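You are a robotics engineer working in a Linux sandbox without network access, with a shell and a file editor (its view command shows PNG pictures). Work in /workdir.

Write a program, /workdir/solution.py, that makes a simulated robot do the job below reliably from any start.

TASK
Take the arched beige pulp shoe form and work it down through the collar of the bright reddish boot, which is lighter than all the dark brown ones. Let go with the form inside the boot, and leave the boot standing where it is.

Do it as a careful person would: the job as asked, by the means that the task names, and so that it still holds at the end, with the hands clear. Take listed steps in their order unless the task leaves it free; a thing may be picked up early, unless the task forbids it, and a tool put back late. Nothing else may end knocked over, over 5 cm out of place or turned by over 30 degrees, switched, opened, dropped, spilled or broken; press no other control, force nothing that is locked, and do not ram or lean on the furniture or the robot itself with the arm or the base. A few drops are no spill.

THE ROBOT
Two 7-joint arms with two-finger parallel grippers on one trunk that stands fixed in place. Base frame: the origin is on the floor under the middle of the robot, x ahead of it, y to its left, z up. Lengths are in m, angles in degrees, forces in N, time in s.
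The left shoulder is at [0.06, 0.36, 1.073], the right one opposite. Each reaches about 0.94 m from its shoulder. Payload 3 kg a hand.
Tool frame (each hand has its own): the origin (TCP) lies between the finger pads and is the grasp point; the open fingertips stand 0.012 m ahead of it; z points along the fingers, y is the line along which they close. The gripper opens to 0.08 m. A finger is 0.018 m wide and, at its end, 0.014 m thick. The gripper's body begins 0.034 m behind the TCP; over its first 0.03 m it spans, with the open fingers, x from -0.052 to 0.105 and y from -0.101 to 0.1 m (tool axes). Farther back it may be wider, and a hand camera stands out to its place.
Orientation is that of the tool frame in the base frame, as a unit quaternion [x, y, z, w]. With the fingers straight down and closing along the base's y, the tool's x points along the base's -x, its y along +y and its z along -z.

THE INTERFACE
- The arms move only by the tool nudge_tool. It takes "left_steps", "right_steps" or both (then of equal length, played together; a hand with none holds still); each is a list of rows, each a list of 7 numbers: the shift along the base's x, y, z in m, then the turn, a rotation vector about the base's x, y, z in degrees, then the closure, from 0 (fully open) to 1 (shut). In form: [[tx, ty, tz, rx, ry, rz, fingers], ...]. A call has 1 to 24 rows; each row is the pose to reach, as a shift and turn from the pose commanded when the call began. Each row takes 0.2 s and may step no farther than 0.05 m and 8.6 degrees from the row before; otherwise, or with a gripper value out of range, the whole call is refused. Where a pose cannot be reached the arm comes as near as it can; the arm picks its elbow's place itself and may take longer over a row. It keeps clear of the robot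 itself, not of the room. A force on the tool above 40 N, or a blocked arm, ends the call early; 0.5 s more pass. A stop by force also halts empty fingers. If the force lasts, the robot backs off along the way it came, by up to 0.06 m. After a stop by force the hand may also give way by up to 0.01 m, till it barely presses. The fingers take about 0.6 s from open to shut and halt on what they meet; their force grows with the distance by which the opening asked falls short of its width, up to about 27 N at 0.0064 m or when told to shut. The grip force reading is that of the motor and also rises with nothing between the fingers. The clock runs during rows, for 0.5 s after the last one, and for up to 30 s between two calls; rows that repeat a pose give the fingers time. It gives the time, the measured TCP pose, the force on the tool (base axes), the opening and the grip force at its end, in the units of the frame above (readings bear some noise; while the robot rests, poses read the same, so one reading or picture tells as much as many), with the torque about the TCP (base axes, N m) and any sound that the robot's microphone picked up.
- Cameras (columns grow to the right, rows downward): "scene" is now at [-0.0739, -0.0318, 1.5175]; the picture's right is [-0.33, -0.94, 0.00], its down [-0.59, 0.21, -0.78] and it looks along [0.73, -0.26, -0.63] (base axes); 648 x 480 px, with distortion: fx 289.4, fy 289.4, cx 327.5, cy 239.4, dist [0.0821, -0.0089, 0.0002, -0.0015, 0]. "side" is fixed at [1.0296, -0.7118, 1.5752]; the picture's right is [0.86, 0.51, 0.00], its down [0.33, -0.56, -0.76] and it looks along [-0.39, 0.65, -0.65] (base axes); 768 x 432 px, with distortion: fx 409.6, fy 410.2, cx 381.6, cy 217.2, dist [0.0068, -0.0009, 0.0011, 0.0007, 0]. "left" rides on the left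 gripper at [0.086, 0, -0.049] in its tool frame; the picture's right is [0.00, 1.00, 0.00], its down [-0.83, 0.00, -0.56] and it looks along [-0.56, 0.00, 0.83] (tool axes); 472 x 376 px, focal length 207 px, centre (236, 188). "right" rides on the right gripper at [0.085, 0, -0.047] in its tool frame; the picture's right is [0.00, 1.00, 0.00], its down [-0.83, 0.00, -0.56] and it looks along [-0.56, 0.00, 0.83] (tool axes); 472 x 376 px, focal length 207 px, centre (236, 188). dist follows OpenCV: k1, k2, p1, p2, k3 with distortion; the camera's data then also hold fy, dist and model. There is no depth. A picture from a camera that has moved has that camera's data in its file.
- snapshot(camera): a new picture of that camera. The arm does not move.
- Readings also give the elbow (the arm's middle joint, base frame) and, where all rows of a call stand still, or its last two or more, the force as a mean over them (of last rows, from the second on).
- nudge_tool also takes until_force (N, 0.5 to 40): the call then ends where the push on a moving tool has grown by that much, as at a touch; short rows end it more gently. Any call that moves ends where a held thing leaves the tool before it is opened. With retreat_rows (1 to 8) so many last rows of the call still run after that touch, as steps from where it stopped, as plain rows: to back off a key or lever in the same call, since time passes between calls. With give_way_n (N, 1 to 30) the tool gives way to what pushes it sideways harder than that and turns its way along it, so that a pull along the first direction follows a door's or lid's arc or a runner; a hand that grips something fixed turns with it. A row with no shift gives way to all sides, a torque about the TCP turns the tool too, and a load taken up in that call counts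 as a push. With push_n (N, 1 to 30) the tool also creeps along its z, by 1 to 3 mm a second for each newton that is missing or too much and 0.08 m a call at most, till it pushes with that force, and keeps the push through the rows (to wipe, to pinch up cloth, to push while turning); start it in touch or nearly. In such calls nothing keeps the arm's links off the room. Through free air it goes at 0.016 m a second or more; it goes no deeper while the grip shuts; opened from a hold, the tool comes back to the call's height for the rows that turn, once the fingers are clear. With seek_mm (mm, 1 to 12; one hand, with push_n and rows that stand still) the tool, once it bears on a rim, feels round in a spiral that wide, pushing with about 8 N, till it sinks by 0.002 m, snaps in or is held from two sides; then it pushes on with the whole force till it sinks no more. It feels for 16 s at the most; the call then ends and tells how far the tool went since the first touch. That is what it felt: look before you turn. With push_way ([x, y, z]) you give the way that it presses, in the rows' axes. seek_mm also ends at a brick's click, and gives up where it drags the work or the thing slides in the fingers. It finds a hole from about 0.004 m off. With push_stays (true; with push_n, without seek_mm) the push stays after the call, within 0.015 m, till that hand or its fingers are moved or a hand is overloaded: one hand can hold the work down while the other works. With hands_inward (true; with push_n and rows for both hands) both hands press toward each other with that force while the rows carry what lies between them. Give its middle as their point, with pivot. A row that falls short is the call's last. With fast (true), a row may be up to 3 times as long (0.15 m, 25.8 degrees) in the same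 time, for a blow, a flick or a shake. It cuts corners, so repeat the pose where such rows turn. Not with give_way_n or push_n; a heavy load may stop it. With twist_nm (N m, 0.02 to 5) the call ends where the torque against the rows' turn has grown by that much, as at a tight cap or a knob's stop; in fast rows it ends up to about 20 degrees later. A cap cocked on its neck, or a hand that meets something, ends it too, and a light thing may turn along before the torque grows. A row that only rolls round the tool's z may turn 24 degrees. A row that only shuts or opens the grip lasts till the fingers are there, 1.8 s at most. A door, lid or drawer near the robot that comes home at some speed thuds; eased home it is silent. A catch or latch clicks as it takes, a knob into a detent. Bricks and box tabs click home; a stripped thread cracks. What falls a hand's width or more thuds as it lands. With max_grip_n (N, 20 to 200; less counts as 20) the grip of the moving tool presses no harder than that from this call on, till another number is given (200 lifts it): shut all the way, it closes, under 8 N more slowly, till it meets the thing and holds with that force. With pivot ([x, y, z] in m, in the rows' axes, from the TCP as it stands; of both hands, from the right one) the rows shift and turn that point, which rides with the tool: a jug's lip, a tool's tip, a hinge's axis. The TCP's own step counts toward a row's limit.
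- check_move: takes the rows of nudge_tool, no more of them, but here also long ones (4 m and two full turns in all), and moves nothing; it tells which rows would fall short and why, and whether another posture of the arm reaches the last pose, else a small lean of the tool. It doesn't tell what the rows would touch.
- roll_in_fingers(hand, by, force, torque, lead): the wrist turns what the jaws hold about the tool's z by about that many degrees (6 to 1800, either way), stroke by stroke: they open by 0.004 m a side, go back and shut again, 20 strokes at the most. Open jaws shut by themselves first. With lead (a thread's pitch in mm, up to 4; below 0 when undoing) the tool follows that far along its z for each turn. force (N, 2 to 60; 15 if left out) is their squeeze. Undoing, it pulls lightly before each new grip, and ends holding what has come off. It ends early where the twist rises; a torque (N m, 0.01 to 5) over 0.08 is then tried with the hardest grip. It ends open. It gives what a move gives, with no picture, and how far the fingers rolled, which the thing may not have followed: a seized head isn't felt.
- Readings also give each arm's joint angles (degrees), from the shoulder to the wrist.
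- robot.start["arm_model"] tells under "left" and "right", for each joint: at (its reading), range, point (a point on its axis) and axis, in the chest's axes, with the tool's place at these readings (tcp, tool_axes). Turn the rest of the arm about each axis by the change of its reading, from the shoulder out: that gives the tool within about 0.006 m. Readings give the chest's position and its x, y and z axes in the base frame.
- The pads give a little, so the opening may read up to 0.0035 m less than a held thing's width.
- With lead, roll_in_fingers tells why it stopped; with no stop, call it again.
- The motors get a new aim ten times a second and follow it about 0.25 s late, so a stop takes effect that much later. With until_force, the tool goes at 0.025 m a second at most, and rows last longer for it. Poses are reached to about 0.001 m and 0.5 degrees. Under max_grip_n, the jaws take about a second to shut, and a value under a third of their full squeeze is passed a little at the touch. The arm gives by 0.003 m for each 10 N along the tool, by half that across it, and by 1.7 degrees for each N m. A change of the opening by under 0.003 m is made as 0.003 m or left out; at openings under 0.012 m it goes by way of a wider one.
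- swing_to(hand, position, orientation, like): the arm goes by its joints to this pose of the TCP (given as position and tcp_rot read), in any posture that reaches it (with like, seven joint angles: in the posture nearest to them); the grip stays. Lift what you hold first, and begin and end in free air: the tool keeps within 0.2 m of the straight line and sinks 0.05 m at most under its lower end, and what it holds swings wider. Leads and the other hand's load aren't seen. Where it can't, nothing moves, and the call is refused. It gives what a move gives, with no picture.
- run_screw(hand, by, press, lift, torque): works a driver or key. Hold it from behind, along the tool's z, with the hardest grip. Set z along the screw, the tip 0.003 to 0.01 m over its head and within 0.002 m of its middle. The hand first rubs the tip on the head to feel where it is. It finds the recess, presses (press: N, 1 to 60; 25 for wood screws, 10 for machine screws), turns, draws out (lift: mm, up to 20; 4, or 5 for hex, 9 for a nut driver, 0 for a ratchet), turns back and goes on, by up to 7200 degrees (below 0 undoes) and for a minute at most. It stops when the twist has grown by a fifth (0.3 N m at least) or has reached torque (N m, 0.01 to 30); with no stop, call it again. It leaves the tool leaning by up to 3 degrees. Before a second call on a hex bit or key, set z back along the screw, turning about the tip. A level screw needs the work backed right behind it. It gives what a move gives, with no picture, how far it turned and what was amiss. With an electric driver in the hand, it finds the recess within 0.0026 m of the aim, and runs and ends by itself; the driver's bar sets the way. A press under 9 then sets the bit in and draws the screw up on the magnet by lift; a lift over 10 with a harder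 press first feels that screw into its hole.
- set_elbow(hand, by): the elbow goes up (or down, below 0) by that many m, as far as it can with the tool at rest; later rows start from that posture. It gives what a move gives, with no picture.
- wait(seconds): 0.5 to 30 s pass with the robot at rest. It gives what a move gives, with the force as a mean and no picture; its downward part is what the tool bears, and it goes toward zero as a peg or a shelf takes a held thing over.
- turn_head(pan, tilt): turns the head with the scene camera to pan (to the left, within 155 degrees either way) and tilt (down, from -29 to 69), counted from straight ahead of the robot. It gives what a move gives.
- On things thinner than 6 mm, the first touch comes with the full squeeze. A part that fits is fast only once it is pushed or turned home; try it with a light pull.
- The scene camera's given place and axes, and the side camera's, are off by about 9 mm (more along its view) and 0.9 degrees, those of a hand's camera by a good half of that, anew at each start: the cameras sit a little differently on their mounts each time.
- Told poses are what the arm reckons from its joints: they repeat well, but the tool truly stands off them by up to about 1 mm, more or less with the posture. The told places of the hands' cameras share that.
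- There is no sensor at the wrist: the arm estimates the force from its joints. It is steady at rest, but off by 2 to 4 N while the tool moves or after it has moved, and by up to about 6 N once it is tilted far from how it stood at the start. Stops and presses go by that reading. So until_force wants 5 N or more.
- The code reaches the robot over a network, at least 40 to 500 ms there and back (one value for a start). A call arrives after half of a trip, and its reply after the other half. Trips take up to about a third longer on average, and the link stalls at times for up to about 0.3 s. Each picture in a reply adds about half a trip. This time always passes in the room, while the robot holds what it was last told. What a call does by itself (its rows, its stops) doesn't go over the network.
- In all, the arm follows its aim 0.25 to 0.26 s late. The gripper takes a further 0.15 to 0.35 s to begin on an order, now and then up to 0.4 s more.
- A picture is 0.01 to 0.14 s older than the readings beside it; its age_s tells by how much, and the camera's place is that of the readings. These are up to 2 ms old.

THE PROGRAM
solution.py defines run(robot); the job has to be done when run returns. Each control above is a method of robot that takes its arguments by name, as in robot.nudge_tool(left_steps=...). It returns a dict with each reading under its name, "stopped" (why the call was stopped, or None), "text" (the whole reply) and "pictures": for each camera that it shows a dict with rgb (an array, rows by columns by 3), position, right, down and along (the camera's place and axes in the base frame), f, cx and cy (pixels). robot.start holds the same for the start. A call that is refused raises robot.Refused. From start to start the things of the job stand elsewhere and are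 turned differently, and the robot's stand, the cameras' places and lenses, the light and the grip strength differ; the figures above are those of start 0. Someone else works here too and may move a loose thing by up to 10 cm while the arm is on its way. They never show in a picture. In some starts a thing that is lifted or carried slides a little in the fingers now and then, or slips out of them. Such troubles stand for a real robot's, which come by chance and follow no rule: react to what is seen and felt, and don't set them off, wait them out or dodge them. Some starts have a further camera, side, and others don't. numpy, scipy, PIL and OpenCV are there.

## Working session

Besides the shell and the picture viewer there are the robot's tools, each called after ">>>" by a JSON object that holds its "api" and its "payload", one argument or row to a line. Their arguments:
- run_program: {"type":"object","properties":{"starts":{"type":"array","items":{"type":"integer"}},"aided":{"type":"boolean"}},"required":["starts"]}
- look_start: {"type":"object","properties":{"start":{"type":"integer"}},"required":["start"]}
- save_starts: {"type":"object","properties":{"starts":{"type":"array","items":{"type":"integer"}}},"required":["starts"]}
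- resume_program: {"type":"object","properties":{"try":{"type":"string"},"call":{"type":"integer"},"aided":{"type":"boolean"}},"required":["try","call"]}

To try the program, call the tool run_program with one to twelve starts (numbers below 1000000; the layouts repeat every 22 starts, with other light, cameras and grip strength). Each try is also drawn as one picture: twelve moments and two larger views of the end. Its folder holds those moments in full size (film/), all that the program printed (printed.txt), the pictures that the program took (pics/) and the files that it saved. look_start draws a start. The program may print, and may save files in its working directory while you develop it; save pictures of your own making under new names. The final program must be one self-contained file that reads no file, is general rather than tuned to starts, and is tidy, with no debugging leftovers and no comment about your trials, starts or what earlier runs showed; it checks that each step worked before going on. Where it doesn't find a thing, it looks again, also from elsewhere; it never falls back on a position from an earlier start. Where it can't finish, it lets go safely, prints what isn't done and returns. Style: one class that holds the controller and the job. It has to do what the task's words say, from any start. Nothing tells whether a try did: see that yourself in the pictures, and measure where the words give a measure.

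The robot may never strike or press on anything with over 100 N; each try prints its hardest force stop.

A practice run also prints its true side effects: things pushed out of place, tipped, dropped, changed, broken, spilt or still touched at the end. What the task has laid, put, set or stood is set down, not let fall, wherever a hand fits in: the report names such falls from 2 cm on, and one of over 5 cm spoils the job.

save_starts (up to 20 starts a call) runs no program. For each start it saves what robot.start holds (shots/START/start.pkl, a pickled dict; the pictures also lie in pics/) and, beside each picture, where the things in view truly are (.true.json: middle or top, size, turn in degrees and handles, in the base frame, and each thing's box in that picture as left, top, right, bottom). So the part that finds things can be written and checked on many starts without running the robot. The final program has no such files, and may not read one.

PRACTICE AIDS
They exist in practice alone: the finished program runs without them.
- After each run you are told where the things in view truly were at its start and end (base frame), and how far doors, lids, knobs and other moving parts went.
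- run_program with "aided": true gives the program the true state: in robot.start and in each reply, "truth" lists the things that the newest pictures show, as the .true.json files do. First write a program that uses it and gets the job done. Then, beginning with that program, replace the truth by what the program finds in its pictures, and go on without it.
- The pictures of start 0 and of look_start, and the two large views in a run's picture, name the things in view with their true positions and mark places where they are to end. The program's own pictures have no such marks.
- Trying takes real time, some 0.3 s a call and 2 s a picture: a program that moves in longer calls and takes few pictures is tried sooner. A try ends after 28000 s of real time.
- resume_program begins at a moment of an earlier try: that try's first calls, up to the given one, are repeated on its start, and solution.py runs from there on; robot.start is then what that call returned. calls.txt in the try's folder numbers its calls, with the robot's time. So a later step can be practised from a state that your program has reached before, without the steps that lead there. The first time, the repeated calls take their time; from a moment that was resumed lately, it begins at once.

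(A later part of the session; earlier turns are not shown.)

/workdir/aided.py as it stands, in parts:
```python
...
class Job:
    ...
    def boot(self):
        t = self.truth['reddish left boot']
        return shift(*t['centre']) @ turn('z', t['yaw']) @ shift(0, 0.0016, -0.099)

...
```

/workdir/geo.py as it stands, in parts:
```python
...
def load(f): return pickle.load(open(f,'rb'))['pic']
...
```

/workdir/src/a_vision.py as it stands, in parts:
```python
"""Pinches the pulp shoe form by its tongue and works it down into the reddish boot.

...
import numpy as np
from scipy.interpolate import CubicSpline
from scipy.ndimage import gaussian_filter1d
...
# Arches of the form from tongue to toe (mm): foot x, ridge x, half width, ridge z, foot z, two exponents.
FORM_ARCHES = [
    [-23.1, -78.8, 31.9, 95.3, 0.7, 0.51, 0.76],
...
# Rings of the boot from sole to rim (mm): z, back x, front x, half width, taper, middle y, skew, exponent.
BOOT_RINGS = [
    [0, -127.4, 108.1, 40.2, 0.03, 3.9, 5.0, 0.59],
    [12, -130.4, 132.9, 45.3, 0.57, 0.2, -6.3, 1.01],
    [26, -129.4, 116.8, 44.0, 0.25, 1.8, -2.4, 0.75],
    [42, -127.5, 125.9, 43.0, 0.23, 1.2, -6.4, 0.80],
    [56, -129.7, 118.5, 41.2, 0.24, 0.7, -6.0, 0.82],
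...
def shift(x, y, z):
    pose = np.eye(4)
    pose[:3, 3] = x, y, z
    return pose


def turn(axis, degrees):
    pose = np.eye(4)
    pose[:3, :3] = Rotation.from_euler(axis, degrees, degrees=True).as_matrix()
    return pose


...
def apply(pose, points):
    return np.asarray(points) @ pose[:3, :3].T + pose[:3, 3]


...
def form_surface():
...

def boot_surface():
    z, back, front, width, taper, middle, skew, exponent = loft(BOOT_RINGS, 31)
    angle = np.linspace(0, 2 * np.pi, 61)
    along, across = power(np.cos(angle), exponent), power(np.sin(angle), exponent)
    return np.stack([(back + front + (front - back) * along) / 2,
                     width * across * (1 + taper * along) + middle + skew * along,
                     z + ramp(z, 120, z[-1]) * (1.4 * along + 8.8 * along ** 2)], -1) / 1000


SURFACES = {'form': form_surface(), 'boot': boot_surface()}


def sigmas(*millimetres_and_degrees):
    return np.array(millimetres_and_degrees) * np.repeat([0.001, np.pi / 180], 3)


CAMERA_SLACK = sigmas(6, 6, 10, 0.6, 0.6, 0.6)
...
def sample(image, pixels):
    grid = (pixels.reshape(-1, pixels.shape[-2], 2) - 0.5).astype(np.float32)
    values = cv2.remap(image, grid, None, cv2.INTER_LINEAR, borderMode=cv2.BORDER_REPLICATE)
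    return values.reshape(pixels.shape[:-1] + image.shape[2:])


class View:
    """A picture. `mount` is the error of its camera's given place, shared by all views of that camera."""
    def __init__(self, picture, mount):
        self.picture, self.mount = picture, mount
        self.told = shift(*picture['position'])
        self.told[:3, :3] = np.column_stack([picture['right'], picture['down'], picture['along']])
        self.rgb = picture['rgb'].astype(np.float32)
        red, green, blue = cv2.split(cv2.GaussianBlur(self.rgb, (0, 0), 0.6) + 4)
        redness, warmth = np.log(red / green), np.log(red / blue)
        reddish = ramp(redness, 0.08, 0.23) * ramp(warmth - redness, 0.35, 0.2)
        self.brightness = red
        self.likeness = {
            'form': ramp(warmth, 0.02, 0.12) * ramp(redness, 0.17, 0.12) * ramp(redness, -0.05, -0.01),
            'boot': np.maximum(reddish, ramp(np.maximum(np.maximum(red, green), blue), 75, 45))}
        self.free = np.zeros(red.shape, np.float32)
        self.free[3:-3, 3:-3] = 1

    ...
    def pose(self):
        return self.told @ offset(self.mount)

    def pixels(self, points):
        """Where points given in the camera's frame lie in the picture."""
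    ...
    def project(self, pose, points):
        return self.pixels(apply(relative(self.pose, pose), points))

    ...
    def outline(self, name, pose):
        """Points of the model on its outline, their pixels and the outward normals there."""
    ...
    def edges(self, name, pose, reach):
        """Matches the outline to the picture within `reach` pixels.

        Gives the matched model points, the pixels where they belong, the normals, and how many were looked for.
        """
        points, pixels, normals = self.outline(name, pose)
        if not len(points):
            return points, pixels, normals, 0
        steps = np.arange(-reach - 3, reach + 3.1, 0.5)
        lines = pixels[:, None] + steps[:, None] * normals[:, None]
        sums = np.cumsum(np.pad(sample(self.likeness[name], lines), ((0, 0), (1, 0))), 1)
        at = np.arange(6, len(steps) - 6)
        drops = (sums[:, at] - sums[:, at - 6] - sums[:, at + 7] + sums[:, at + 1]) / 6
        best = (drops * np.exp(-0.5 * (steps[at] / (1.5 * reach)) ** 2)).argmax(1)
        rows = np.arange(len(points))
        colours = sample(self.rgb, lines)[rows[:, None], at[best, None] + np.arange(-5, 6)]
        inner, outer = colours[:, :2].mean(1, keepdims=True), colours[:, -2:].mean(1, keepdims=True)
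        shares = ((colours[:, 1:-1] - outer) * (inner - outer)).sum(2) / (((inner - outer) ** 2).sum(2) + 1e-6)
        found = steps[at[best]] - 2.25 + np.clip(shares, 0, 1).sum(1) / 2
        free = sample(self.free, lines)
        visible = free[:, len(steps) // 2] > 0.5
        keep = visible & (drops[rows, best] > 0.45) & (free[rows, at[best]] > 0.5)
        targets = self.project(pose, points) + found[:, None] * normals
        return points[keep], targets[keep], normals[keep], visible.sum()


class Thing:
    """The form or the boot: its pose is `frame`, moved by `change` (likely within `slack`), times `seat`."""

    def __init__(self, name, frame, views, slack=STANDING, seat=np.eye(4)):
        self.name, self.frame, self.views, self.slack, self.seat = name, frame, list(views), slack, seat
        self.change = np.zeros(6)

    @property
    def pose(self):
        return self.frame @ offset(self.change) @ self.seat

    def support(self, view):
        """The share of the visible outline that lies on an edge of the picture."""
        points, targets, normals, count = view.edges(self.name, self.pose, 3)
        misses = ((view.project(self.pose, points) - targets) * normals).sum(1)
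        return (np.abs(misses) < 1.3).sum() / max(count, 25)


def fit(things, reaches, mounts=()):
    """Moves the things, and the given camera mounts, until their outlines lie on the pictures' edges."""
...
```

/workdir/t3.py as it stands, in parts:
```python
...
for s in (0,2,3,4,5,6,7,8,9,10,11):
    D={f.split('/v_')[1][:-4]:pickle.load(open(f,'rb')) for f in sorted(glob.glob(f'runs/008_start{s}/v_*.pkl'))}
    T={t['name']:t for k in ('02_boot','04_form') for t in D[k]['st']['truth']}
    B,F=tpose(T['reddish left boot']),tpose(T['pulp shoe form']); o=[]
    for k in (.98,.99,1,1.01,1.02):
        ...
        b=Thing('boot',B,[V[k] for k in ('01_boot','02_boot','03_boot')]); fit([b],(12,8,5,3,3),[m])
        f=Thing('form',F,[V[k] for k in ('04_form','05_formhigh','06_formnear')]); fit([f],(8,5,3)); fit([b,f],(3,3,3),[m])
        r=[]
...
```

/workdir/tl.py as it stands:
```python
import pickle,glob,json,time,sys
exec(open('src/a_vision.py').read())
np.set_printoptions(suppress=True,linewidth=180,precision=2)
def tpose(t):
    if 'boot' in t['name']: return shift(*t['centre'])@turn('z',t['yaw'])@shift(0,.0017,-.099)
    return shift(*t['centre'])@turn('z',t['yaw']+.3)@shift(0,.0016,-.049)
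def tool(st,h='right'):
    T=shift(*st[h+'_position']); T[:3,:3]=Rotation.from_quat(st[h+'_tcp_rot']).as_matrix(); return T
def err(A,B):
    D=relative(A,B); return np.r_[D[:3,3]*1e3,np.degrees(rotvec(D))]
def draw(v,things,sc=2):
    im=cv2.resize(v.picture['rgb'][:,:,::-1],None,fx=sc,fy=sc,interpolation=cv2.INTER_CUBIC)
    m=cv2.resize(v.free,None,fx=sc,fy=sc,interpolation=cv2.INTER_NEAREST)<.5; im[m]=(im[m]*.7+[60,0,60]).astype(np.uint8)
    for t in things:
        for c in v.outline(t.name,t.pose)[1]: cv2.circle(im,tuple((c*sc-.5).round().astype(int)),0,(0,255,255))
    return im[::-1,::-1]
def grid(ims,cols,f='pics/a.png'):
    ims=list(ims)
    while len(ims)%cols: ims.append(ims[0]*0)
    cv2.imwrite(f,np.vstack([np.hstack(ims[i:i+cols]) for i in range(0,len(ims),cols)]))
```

View /workdir/pics/a.png

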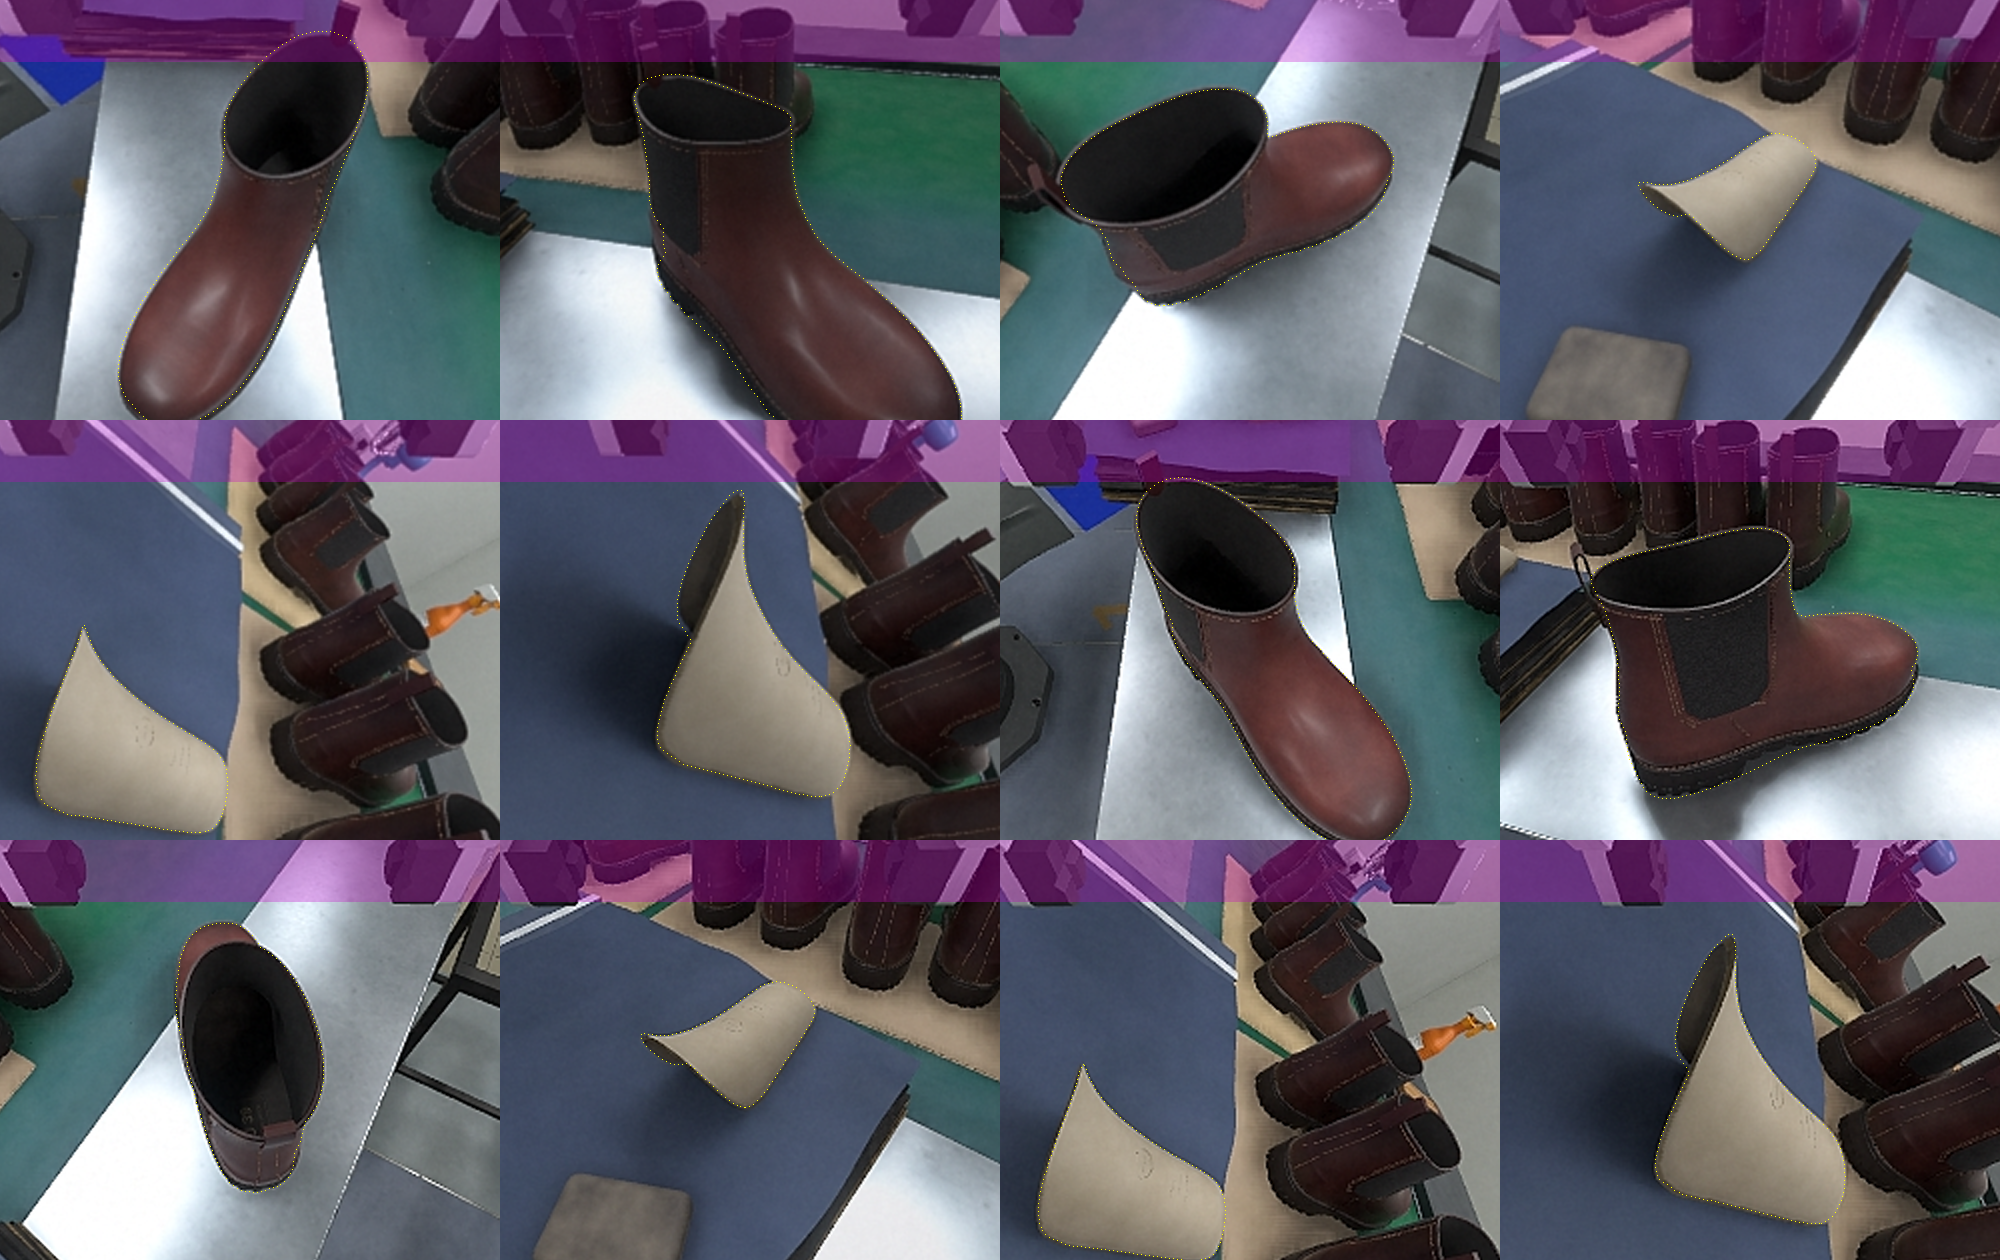

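```bash
cd /workdir; cat > refit.py <<'E'
exec(open('tl.py').read())
import re
GAMMA=float(sys.argv[1]); SW=float(sys.argv[2])
data=[]  # (start, name, view, pose)
groups={}
for d in sorted(glob.glob('runs/008_*')+glob.glob('runs/015_*'))+sys.argv[4:]:
    s=d.split('start')[1]; m=groups.setdefault(s,dict(m=np.zeros(6),boot=[],form=[]))
    for f in sorted(glob.glob(d+'/v_*.pkl')):
        n=f.split('_')[-1][:-4]
        if n not in ('boot','form','formhigh','formnear'): continue
        D=pickle.load(open(f,'rb')); k=n[:4]
        t=[t for t in D['st']['truth'] if t['name']==dict(boot='reddish left boot',form='pulp shoe form')[k]]
        if not t: continue
        v=View(D['pic'],m['m']); v.free[245:]=0; m[k].append(v); m['T'+k]=tpose(t[0])
g=groups['1']=dict(m=np.zeros(6),boot=[],form=[],Tboot=tpose(dict(name='boot',centre=[.659,-.206,.859],yaw=87)),Tform=tpose(dict(name='form',centre=[.762,.186,.864],yaw=-2)))
for k in ('boot','form'):
    for f in sorted(glob.glob(f'runs/00[345]_start1/v_{k}*')):
        v=View(pickle.load(open(f,'rb'))['pic'],g['m']); v.free[245:]=0; g[k].append(v)
for g in groups.values():
    for k in ('boot','form'):
        for v in g[k]: v.rgb=(255*(v.rgb/255)**GAMMA).astype(np.float32)
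        g['t'+k]=Thing(k,g['T'+k],g[k],sigmas(.7,.7,.7,.05,.05,.3))
    fit([g['tboot'],g['tform']],(12,8,5,3),[g['m']]); g['sw']=np.zeros(2)
FORM_ARCHES=np.array(FORM_ARCHES,float); BOOT_RINGS=np.array(BOOT_RINGS,float); RIM=np.array([1.4,8.8])
src=open('src/a_vision.py').read(); src=src[src.index('def boot_surface'):src.index('SURFACES =')]; exec(re.sub(r'\([-\d.]+ \* along \+ [-\d.]+ \* along \*\* 2\)','(RIM[0]*along+RIM[1]*along**2)',src))
OFF=np.zeros(3)
def surfs(): return dict(boot=boot_surface(),form=apply(shift(0,OFF[0]/1e3,0)@turn('z',OFF[1])@turn('x',OFF[2]),form_surface()))
par=[('boot',BOOT_RINGS,(i,j)) for i in range(11) for j in range(8) if j or i==10]+[('boot',RIM,(i,)) for i in (0,1)]+[('form',FORM_ARCHES,(i,j)) for i in range(8) for j in range(7)]+[('form',OFF,(i,)) for i in range(3)]
F0=FORM_ARCHES.copy(); B0=BOOT_RINGS.copy(); B0[:4,1:]=[[-126,112,41,.15,1,-4,.8],[-129,128,45,.2,1,-5,.8],[-130,130,45,.22,1,-5,.8],[-128,127,43,.23,1,-6,.8]]
sb=np.array([1,1,1,1,.025,1,1,.025]); sf=np.array([1,1,1,1,1,.03,.03])
def reg():
    b=(BOOT_RINGS-B0)/sb; f=(FORM_ARCHES-F0)/sf
    return np.r_[b.ravel()*.25,np.diff(b,2,0).ravel()*.5,np.diff((BOOT_RINGS/sb)[:,4:],2,0).ravel()*2,(BOOT_RINGS/sb)[-4:,4:7].ravel()*3,f.ravel()*.2,np.diff(f,2,0).ravel()*.6]
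NP=len(par); G=list(groups.values()); N=NP+20*len(G)
for it in range(8):
    SURFACES.update(surfs()); dV=dict(boot=[],form=[]); dR=[]; r0=reg()
    for k,A,i in par:
        A[i]+=1e-4; S=surfs(); dR.append((reg()-r0)/1e-4); A[i]-=1e-4
        for n in dV: dV[n].append((S[n]-SURFACES[n]).reshape(-1,3)/1e-4)
    dV={n:np.array(a) for n,a in dV.items()}; trees={n:cKDTree(SURFACES[n].reshape(-1,3)) for n in dV}
    H=np.zeros((N,N)); b=np.zeros(N); dR=np.array(dR); H[:NP,:NP]=dR@dR.T*4; b[:NP]=dR@r0*4; R=dict(boot=[],form=[])
    for gi,g in enumerate(G):
        o=NP+20*gi; w=1/np.r_[CAMERA_SLACK,g['tboot'].slack,g['tform'].slack,SW,SW]*2; x=np.r_[g['m'],g['tboot'].change,g['tform'].change,g['sw']]
        H[o:o+20,o:o+20]+=np.diag(w*w); b[o:o+20]+=w*w*x
        for ki,k in enumerate(('boot','form')):
            t=g['t'+k]
            for v in t.views:
                P,tg,n,_=v.edges(k,t.pose,4 if it<4 else 3)
                if k=='boot':
                    ok=~((P[:,0]<-.118)&(P[:,2]>.15)); P,tg,n=P[ok],tg[ok],n[ok]
                if not len(P): continue
                fr=lambda d=0:((v.project(t.pose,P+d)-tg)*n).sum(1)+g['sw'][ki]
                r=fr(); JP=np.stack([(fr(np.eye(3)[a]*1e-5)-r)/1e-5 for a in range(3)],1)
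                J=np.zeros((NP+20,len(r))); J[:NP]=(dV[k][:,trees[k].query(P)[1]]*JP).sum(2)
                for blk,q in ((g['m'],0),(t.change,6+6*ki)):
                    for a in range(6): blk[a]+=1e-5; J[NP+q+a]=(fr()-r)/1e-5; blk[a]-=1e-5
                J[NP+18+ki]=1
                W=J/(1+(r/(1 if it<3 else .6))**2); idx=np.r_[:NP,o:o+20]
                H[np.ix_(idx,idx)]+=W@J.T; b[idx]+=W@r; R[k].append(r)
    d=-np.linalg.solve(H,b)
    for (k,A,i),x in zip(par,d): A[i]+=x
    for gi,g in enumerate(G):
        x=d[NP+20*gi:][:20]; g['m']+=x[:6]; g['tboot'].change+=x[6:12]; g['tform'].change+=x[12:18]; g['sw']+=x[18:]
    if it in (0,7): print(it,{k:round(np.minimum(np.abs(np.concatenate(r)),1.5).mean(),3) for k,r in R.items()},OFF,RIM)
print('swell',np.array([g['sw'] for g in G]).mean(0),np.array([g['sw'] for g in G]).std(0))
for k in ('boot','form'): print(k,'pose scatter',np.array([g['t'+k].change for g in G]).std(0)*[1e3,1e3,1e3,57,57,57])
pickle.dump(dict(B=BOOT_RINGS,F=FORM_ARCHES,RIM=RIM,OFF=OFF,m={s:g['m'] for s,g in groups.items()}),open(sys.argv[3],'wb'))
E
export OMP_NUM_THREADS=1; (time python3 refit.py 1 .01 m_a.pkl) 2>&1 | grep -v -e user -e sys > o1 & python3 refit.py 2.2 .01 m_b.pkl > o2; wait; cat o1 o2; python3 refit.py 1 .5 m_c.pkl > o1 & python3 refit.py 2.2 .5 m_d.pkl > o2; wait; cat o1 o2
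```

```text
0 {'boot': np.float64(0.633), 'form': np.float64(0.499)} [-0.11 -0.43  0.59] [1.61 9.16]
7 {'boot': np.float64(0.613), 'form': np.float64(0.395)} [-0.42 -0.49  0.99] [1.62 8.39]
swell [-0. -0.] [0. 0.]
boot pose scatter [0.5  0.45 0.37 0.01 0.02 0.14]
form pose scatter [0.43 0.35 0.49 0.   0.01 0.22]

real	0m13.017s
0 {'boot': np.float64(0.645), 'form': np.float64(0.523)} [-0.04 -0.32  0.51] [1.63 9.21]
7 {'boot': np.float64(0.604), 'form': np.float64(0.395)} [-0.5  -0.38  0.83] [1.63 8.25]
swell [-0. -0.] [0. 0.]
boot pose scatter [0.5  0.46 0.37 0.01 0.02 0.14]
form pose scatter [0.44 0.34 0.46 0.   0.   0.2 ]
0 {'boot': np.float64(0.633), 'form': np.float64(0.499)} [-0.43 -0.51  0.53] [1.61 9.15]
7 {'boot': np.float64(0.608), 'form': np.float64(0.378)} [-0.52 -0.52  0.96] [1.61 8.43]
swell [-0.07 -0.2 ] [0.12 0.13]
boot pose scatter [0.48 0.46 0.34 0.01 0.02 0.14]
form pose scatter [0.44 0.33 0.42 0.   0.01 0.23]
0 {'boot': np.float64(0.645), 'form': np.float64(0.523)} [-0.35 -0.4   0.45] [1.63 9.2 ]
7 {'boot': np.float64(0.603), 'form': np.float64(0.379)} [-0.55 -0.41  0.79] [1.63 8.19]
swell [-0.05 -0.22] [0.11 0.13]
boot pose scatter [0.49 0.47 0.36 0.01 0.02 0.14]
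form pose scatter [0.44 0.32 0.42 0.   0.   0.21]
```

```bash
cd /workdir; cat > t4.py <<'E'
exec(open('tl.py').read())
M=pickle.load(open('m_a.pkl','rb')); BOOT_RINGS=M['B']; SURFACES['boot']=boot_surface(); print(M['B'])
ims=[]
def res(t,v):
    P,tg,n,_=v.edges(t.name,t.pose,3); return ((v.project(t.pose,P)-tg)*n).sum(1),P,tg
allr=[];allP=[]
for s in (0,3,5,6,9,10):
    for f in sorted(glob.glob(f'runs/008_start{s}/v_*boot.pkl')):
        D=pickle.load(open(f,'rb')); t=[t for t in D['st']['truth'] if 'reddish' in t['name']][0]
        v=View(D['pic'],M['m'][str(s)].copy()); v.free[245:]=0
        b=Thing('boot',tpose(t),[v],sigmas(3,3,3,1,1,1)); r0=res(b,v)[0]; fit([b],(3,3,3)); r1,P,tg=res(b,v)
        print(s,t['size'],np.minimum(abs(r0),1.5).mean().round(2),np.minimum(abs(r1),1.5).mean().round(2),(b.change*[1e3,1e3,1e3,57,57,57]).round(1))
        allr.append(r1); allP.append(P)
        if s in (0,5):
            im=cv2.resize(v.picture['rgb'][:,:,::-1],None,fx=3,fy=3,interpolation=cv2.INTER_CUBIC)
            px=v.project(b.pose,P)
            for a,c in zip(px,tg): cv2.line(im,tuple((a*3).astype(int)),tuple(((a+5*(c-a))*3).astype(int)),(0,255,255))
            ims.append(im[::-1,::-1][330:1000,370:1030])
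r=np.concatenate(allr); P=np.concatenate(allP)
for z in range(0,180,15):
    k=(P[:,2]*1e3>=z-.1)&(P[:,2]*1e3<z+15); print(z,k.sum(),np.minimum(abs(r[k]),1.5).mean().round(2),end='; ')
grid(ims,3)
E
python3 t4.py
```

```text
[[   0.   -128.87  110.87   45.72    0.21   -1.46   -1.75    0.57]
 [  12.   -129.93  127.71   45.74    0.23   -0.51   -4.12    0.67]
 [  26.   -130.16  129.48   46.09    0.24    0.23   -5.6     0.75]
 [  42.   -128.43  128.5    43.72    0.23    0.36   -6.39    0.81]
 [  56.   -131.06  120.32   42.32    0.2     0.44   -5.66    0.84]
 [  68.   -130.82   86.03   38.14    0.14    0.54   -3.49    0.87]
 [  80.   -129.14   44.5    36.83    0.06    0.21   -1.43    0.89]
 [  98.   -126.1    14.83   38.33    0.01   -0.2    -0.22    0.92]
 [ 120.   -123.06   -1.35   38.92   -0.     -0.32    0.12    0.93]
 [ 145.   -123.77   -7.29   38.29   -0.01   -0.11    0.08    0.94]
 [ 164.91 -127.26   -7.41   37.96    0.     -0.31   -0.02    0.93]]
0 [0.269, 0.103, 0.197] 0.51 0.48 [ 0.2 -0.8 -0.1 -0.3  0.1 -0. ]
0 [0.269, 0.103, 0.197] 0.6 0.44 [ 1.3  0.2 -0.3  0.1 -0.   0. ]
0 [0.269, 0.103, 0.197] 0.73 0.7 [-0.5  1.1 -1.8  0.3  0.3  0.2]
3 [0.269, 0.103, 0.197] 0.9 0.92 [-1.7 -3.6 -3.8 -0.8  0.2  0. ]
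3 [0.269, 0.103, 0.197] 0.89 0.75 [ 1.7 -3.5  3.   0.1 -0.2 -1. ]
3 [0.269, 0.103, 0.197] 0.75 0.51 [ 1.2  0.2 -0.9  0.3 -0.2  0. ]
5 [0.269, 0.103, 0.197] 0.38 0.32 [ 0.7  0.  -0.6  0.3 -0.2 -0.1]
5 [0.269, 0.103, 0.197] 0.54 0.42 [ 0.7 -1.2 -1.3 -0.5  0.  -0.4]
5 [0.269, 0.103, 0.197] 0.48 0.44 [ 0.6  0.1 -0.6 -0.  -0.5 -0.1]
6 [0.269, 0.103, 0.197] 0.63 0.61 [-0.7  0.5 -0.5  0.1  0.2 -0.2]
6 [0.269, 0.103, 0.197] 0.74 0.54 [-1.5  0.  -0.2 -0.  -0.1 -0.2]
6 [0.269, 0.103, 0.197] 0.61 0.39 [-1.9 -1.4  1.5 -0.6  0.1  0.4]
9 [0.269, 0.103, 0.197] 0.64 0.45 [-0.8  0.3  0.3  0.3  0.2  0.5]
9 [0.269, 0.103, 0.197] 0.76 0.6 [-0.5 -0.5  0.1 -0.1 -0.2  0.5]
9 [0.269, 0.103, 0.197] 0.59 0.47 [-0.8  0.1  1.9 -0.4  0.6  0. ]
10 [0.269, 0.103, 0.197] 0.52 0.42 [ 0.4 -0.8 -2.   0.5  0.1  0. ]
10 [0.269, 0.103, 0.197] 0.55 0.54 [ 0.2 -0.5 -0.1 -0.2 -0.1  0.2]
10 [0.269, 0.103, 0.197] 0.49 0.67 [-2.7  2.5 -2.8  0.2  0.6  0.7]
0 805 0.75; 15 295 0.82; 30 178 0.59; 45 507 0.36; 60 195 0.44; 75 70 0.57; 90 123 0.57; 105 47 0.62; 120 94 0.61; 135 88 0.61; 150 187 0.48; 165 679 0.31; 
```

View /workdir/pics/a.png

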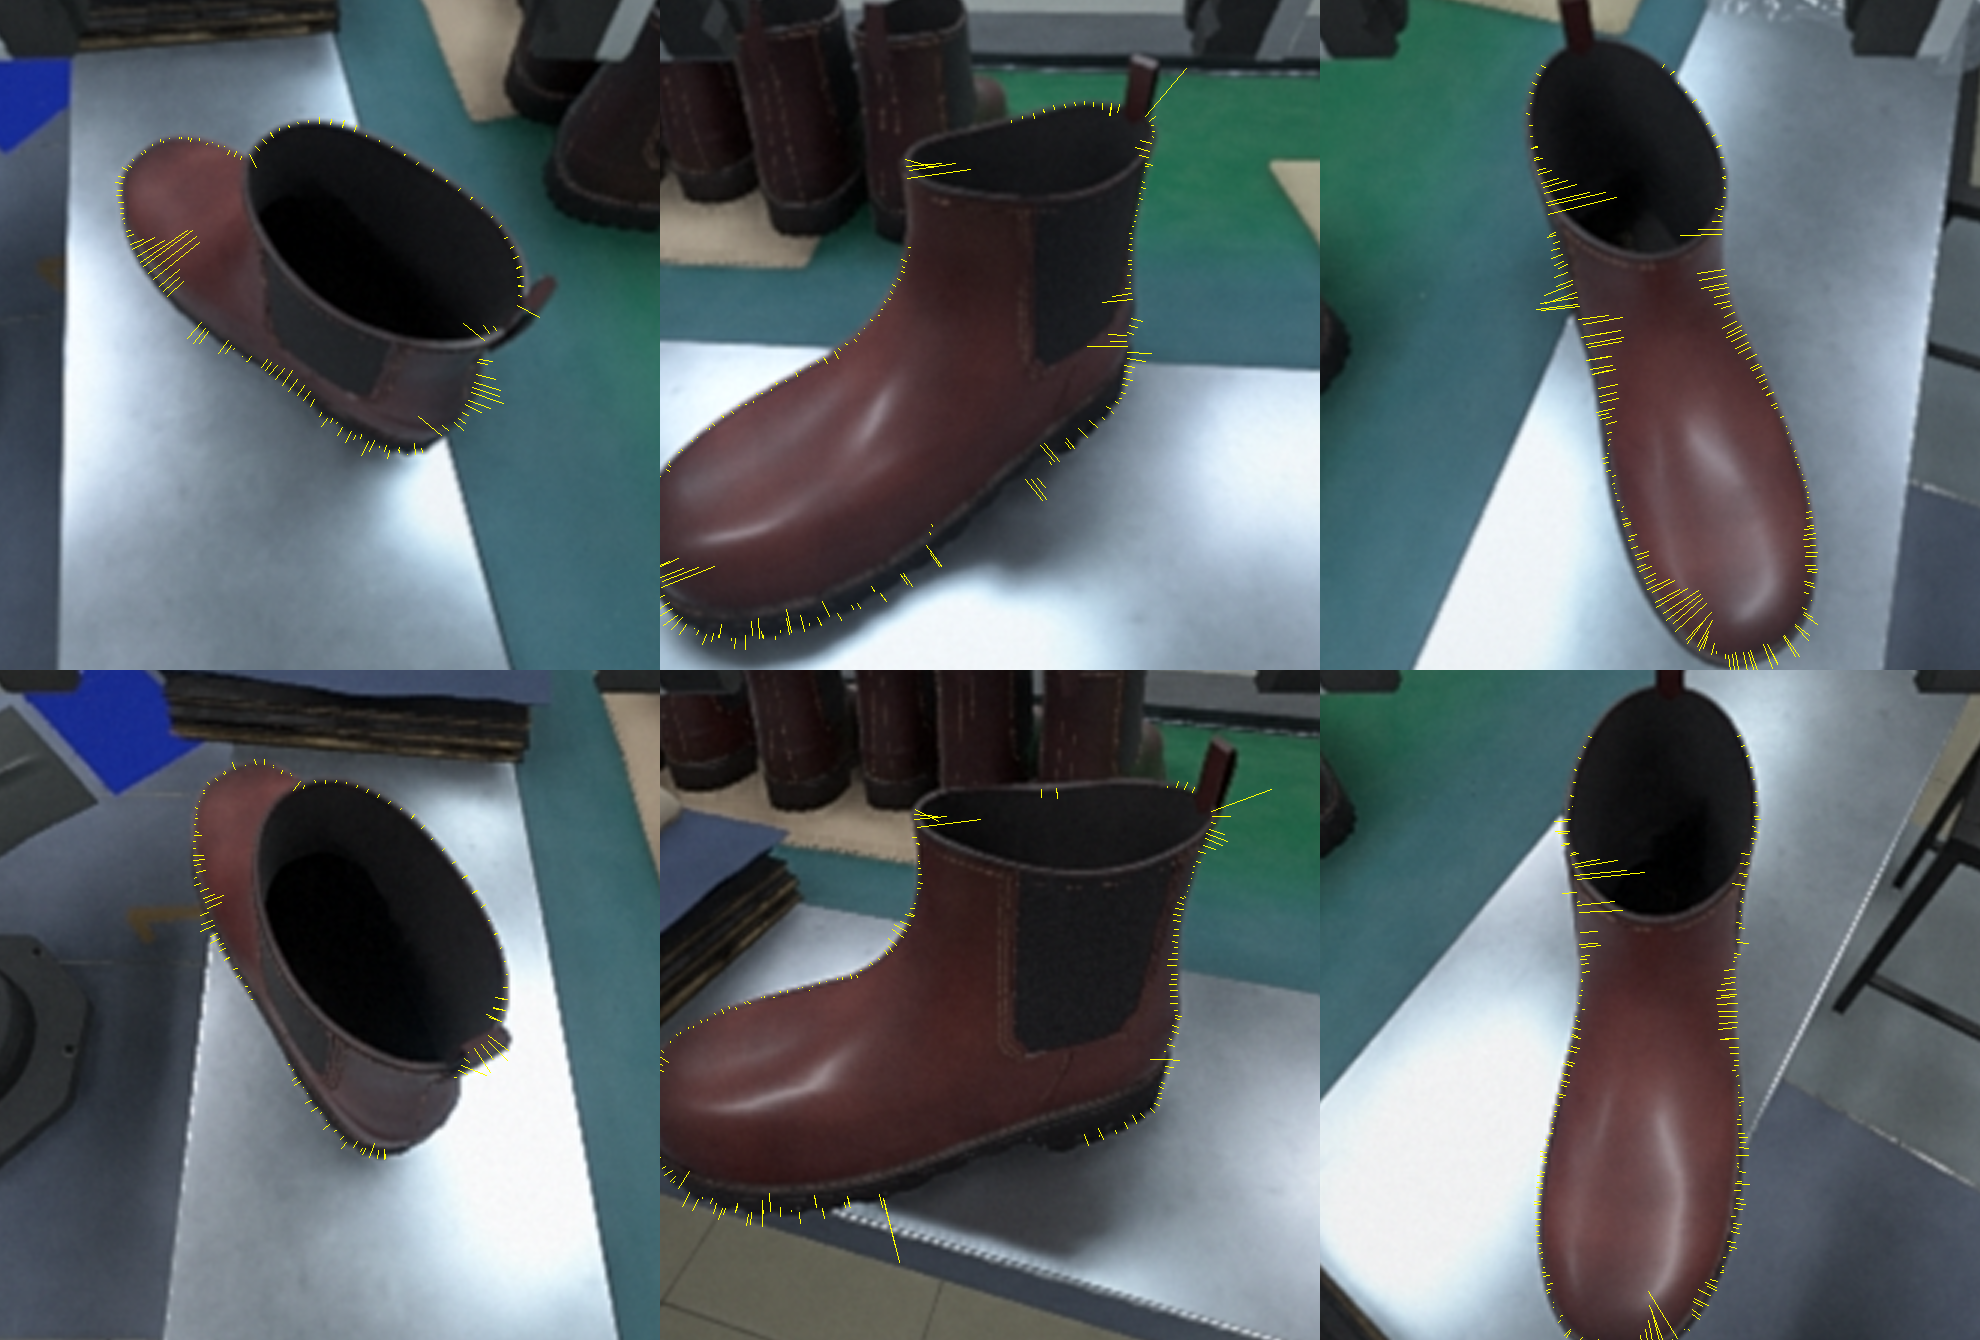

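```bash
cd /workdir; python3 - <<'E'
s=open('src/a_vision.py').read()
a=s.index("        steps = np.arange(-reach - 3"); b=s.index("class Thing:")
s=s[:a]+'''        steps = np.arange(-reach - 6, reach + 6.1, 0.5)
        lines = pixels[:, None] + steps[:, None] * normals[:, None]
        slopes = np.linalg.norm(gaussian_filter1d(sample(self.rgb, lines), 1.5, axis=1, order=1), axis=2)
        windows = sliding_window_view(sample(self.likeness[name], lines), 25, axis=1)
        borders = np.clip(windows[..., :11].max(2) - windows[..., 16:21].mean(2), 0, 1)
        before, here, after = slopes[:, 11:-13], slopes[:, 12:-12], slopes[:, 13:-11]
        steps = steps[12:-12]
        worth = (here > before) * (here >= after) * (borders > 0.45) * borders * here
        at = np.arange(len(points)), (worth * np.exp(-0.5 * (steps / reach) ** 2)).argmax(1)
        found = steps[at[1]] + (after - before)[at] / (4 * (2 * here - before - after)[at] + 1e-6)
        free = sample(self.free, lines[:, 12:-12]) > 0.5
        visible = free[:, len(steps) // 2] & (points[:, 2] > LOWEST_EDGE[name])
        keep = visible & (worth[at] > 1.5) & free[at]
        targets = self.project(pose, points) + found[:, None] * normals
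        return points[keep], targets[keep], normals[keep], visible.sum()


'''+s[b:]
s=s.replace("from scipy.interpolate","from numpy.lib.stride_tricks import sliding_window_view\nfrom scipy.interpolate")
s=s.replace("SURFACES = {'form': form_surface(), 'boot': boot_surface()}\n","SURFACES = {'form': form_surface(), 'boot': boot_surface()}\nLOWEST_EDGE = {'form': -0.01, 'boot': 0.014}  # The lugs and the shadow of the sole give no clean outline.\n")
s=s.replace("        self.rgb = picture['rgb'].astype(np.float32)\n        red, green, blue = cv2.split(cv2.GaussianBlur(self.rgb, (0, 0), 0.6) + 4)","        self.rgb = cv2.GaussianBlur(picture['rgb'].astype(np.float32), (0, 0), 0.6)\n        red, green, blue = cv2.split(self.rgb + 4)")
open('src/a_vision.py','w').write(s)
E
export OMP_NUM_THREADS=1; python3 refit.py 1 .01 m_a.pkl > o1 & python3 refit.py 1 .5 m_c.pkl > o2; wait; cat o1 o2; python3 t4.py | tail -19
```

```text
0 {'boot': np.float64(0.578), 'form': np.float64(0.464)} [-0.08 -0.26  0.51] [1.74 8.84]
7 {'boot': np.float64(0.522), 'form': np.float64(0.374)} [-0.5  -0.31  0.78] [1.72 7.81]
swell [ 0. -0.] [0. 0.]
boot pose scatter [0.5  0.45 0.35 0.01 0.02 0.12]
form pose scatter [0.44 0.37 0.43 0.   0.   0.19]
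0 {'boot': np.float64(0.578), 'form': np.float64(0.464)} [-0.37 -0.31  0.46] [1.71 8.83]
7 {'boot': np.float64(0.521), 'form': np.float64(0.369)} [-0.58 -0.33  0.76] [1.66 7.72]
swell [ 0.01 -0.1 ] [0.12 0.07]
boot pose scatter [0.5  0.44 0.29 0.01 0.02 0.12]
form pose scatter [0.46 0.36 0.38 0.   0.   0.19]
0 [0.269, 0.103, 0.197] 0.4 0.34 [ 0.2 -0.3  0.1 -0.1 -0.1 -0.2]
0 [0.269, 0.103, 0.197] 0.57 0.26 [ 1.2  0.3 -0.5  0.5 -0.2  0.2]
0 [0.269, 0.103, 0.197] 0.57 0.48 [ 1.3 -0.6 -1.2 -0.4 -0.9  0.1]
3 [0.269, 0.103, 0.197] 0.6 0.46 [ 0.3 -0.3 -0.8  0.4 -0.4 -0.3]
3 [0.269, 0.103, 0.197] 0.86 0.4 [ 1.3 -2.   0.5  0.1 -0.6 -0.7]
3 [0.269, 0.103, 0.197] 0.7 0.37 [-0.3 -1.3  1.5  0.3 -0.1  0.6]
5 [0.269, 0.103, 0.197] 0.44 0.37 [ 0.9 -0.4 -1.   0.1 -0.2  0. ]
5 [0.269, 0.103, 0.197] 0.45 0.31 [ 0.7 -1.4 -1.3 -0.2 -0.2 -0.2]
5 [0.269, 0.103, 0.197] 0.47 0.39 [ 0.8 -0.1 -1.9 -0.   0.5 -0.1]
6 [0.269, 0.103, 0.197] 0.56 0.51 [-1.  -0.  -0.8 -0.2  0.4  0.2]
6 [0.269, 0.103, 0.197] 0.59 0.35 [-1.4 -0.6  0.1  0.3  0.  -0. ]
6 [0.269, 0.103, 0.197] 0.59 0.36 [-2.7 -1.   2.2 -0.5  0.1  0.1]
9 [0.269, 0.103, 0.197] 0.63 0.43 [-0.5  0.4 -0.1  0.5  0.2  0.4]
9 [0.269, 0.103, 0.197] 0.53 0.39 [ 0.9 -1.6 -0.9 -0.2 -0.2  0.9]
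9 [0.269, 0.103, 0.197] 0.47 0.36 [-0.9  0.4  1.6 -0.2  0.5 -0.1]
10 [0.269, 0.103, 0.197] 0.49 0.37 [ 1.  -2.4 -3.3  0.   0.1  0.4]
10 [0.269, 0.103, 0.197] 0.53 0.44 [ 1.2 -0.3  0.  -0.4 -0.4  0.6]
10 [0.269, 0.103, 0.197] 0.52 0.47 [-0.   0.2 -1.6 -0.3 -0.3  0. ]
0 0 nan; 15 460 0.56; 30 193 0.45; 45 497 0.28; 60 186 0.32; 75 83 0.46; 90 149 0.46; 105 37 0.33; 120 87 0.36; 135 99 0.6; 150 123 0.45; 165 670 0.32; /workdir/t4.py:21: RuntimeWarning: Mean of empty slice.
  k=(P[:,2]*1e3>=z-.1)&(P[:,2]*1e3<z+15); print(z,k.sum(),np.minimum(abs(r[k]),1.5).mean().round(2),end='; ')
numpy/_core/_methods.py:144: RuntimeWarning: invalid value encountered in scalar divide
  ret = ret.dtype.type(ret / rcount)
```

```bash
cd /workdir; cat > adopt.py <<'E'
import pickle,sys,re,numpy as np
M=pickle.load(open(sys.argv[1],'rb')); s=open('src/a_vision.py').read()
def tab(A,dec): return '[\n'+',\n'.join('    ['+', '.join(f'{round(v,d)+0.0:.{d}f}' for v,d in zip(r,dec))+']' for r in A)+']\n'
s=re.sub(r'FORM_ARCHES = \[.*?\]\]\n','FORM_ARCHES = '+tab(M['F'],[1]*5+[2]*2),s,flags=re.S)
s=re.sub(r'BOOT_RINGS = \[.*?\]\]\n','BOOT_RINGS = '+tab(M['B'],[1,1,1,1,2,1,1,2]),s,flags=re.S)
s=re.sub(r'\([-\d.]+ \* along \+ [-\d.]+ \* along \*\* 2\)',f"({M['RIM'][0]:.1f} * along + {M['RIM'][1]:.1f} * along ** 2)",s)
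open('src/a_vision.py','w').write(s); print(M['F'],M['RIM'],M['OFF'])
E
sed -i 's/sigmas(.7,.7,.7,.05,.05,.3)/sigmas(.7,.7,.5,.2,.2,.3)/' refit.py; export OMP_NUM_THREADS=1; python3 refit.py 1 .01 m_a.pkl; python3 adopt.py m_a.pkl
sed -i "s/turn('z',t\['yaw'\]+.3)@shift(0,.0016,-.049)/turn('z',t['yaw'])@shift(0,.0011,-.049)@turn('x',.8)/" tl.py
cat > t2.py <<'E'
exec(open('tl.py').read())
out={}; E=[]
for d in sorted(glob.glob('runs/008_*')+glob.glob('runs/015_*')):
    D={f.split('/v_')[1][:-4]:pickle.load(open(f,'rb')) for f in sorted(glob.glob(d+'/v_0[0-6]*.pkl'))}
    T={t['name']:t for k in ('02_boot','04_form') for t in D[k]['st']['truth']}
    m=np.zeros(6); V={k:View(d['pic'],m) for k,d in D.items()}
    for v in V.values(): v.free[245:]=0
    B,F=tpose(T['reddish left boot']),tpose(T['pulp shoe form'])
    b=Thing('boot',B,[V[k] for k in ('01_boot','02_boot','03_boot')],sigmas(100,100,100,.2,.2,60)); fit([b],(12,8,5,3,3),[m])
    e1=err(B,b.pose@shift(-.067,0,.168)); e1[:3]-=[-67,0,168]
    f=Thing('form',F,[V[k] for k in ('04_form','05_formhigh','06_formnear')],sigmas(100,100,100,1,1,60)); fit([f],(8,5,3)); e2=err(F@shift(-.07,0,.083),f.pose@shift(-.07,0,.083))
    fit([b,f],(3,3,3),[m]); e3=err(B@shift(-.067,0,.168),b.pose@shift(-.067,0,.168)); e4=err(F@shift(-.07,0,.083),f.pose@shift(-.07,0,.083))
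    E.append(np.r_[e1,e2,e3,e4,[t.support(v) for t in (b,f) for v in t.views]]); out[d]=(m,b.pose,f.pose)
E=np.array(E)
for n,g in (('mean',np.mean),('std',np.std),('max',lambda a,k:np.abs(a).max(k))): print(n); print(g(E,0).reshape(-1,6))
print(E[:,-6:].min(0))
pickle.dump(out,open('cal008.pkl','wb'))
E
python3 t2.py
```

```text
0 {'boot': np.float64(0.576), 'form': np.float64(0.457)} [-0.09 -0.27  0.6 ] [1.64 8.82]
7 {'boot': np.float64(0.512), 'form': np.float64(0.375)} [-0.51 -0.3   0.76] [1.64 7.86]
swell [ 0. -0.] [0. 0.]
boot pose scatter [0.49 0.37 0.28 0.07 0.12 0.12]
form pose scatter [0.44 0.39 0.33 0.02 0.04 0.17]
[[-24.43593364 -79.99952141  31.99237258  94.49656866   2.72619211
    0.49209998   0.78917735]
 [-23.09752386 -61.01079338  33.92997735  76.51839922   4.191656
    0.33015246   0.85406669]
 [-16.1436747  -38.10009494  33.16514824  62.50035924   2.90771543
    0.40602185   0.88467487]
 [ -4.26568216  -5.72973499  31.96817649  50.14254498   2.73644325
    0.50340696   0.91299806]
 [ 12.85227049  29.55424699  30.68506302  42.4047865    2.96395365
    0.58759428   0.92079847]
 [ 33.70817853  60.26348164  29.21391195  34.99315964   4.01332528
    0.59854018   0.8803618 ]
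 [ 65.41790334  75.62157472  26.0778353   23.01421345   5.75155271
    0.59671017   0.85472644]
 [ 75.7729264   80.86039102  19.03642899  12.6169457    8.17578941
    0.60546563   0.84351283]] [1.63978896 7.8566078 ] [-0.50661213 -0.29940132  0.75529436]
mean
[[ 0.26 -0.59 -1.41 -0.    0.07  0.26]
 [ 0.81  0.65 -1.27 -0.15 -0.03 -0.05]
 [ 0.15 -0.43 -0.46 -0.    0.02 -0.02]
 [ 0.32  0.59 -0.99 -0.   -0.04 -0.19]
 [ 0.81  0.71  0.87  0.83  0.86  0.82]]
std
[[0.82 0.78 2.72 0.09 0.1  0.41]
 [1.62 1.39 2.05 0.38 0.16 0.32]
 [0.76 0.73 1.14 0.09 0.11 0.31]
 [0.67 0.76 1.2  0.35 0.09 0.27]
 [0.07 0.09 0.08 0.02 0.02 0.04]]
max
[[2.02 2.07 5.93 0.22 0.18 1.29]
 [3.61 2.97 5.09 1.17 0.5  0.74]
 [1.74 1.77 3.1  0.2  0.24 0.83]
 [1.31 1.92 2.89 1.16 0.22 0.64]
 [0.93 0.87 1.   0.86 0.89 0.87]]
[0.63 0.55 0.7  0.79 0.83 0.71]
```

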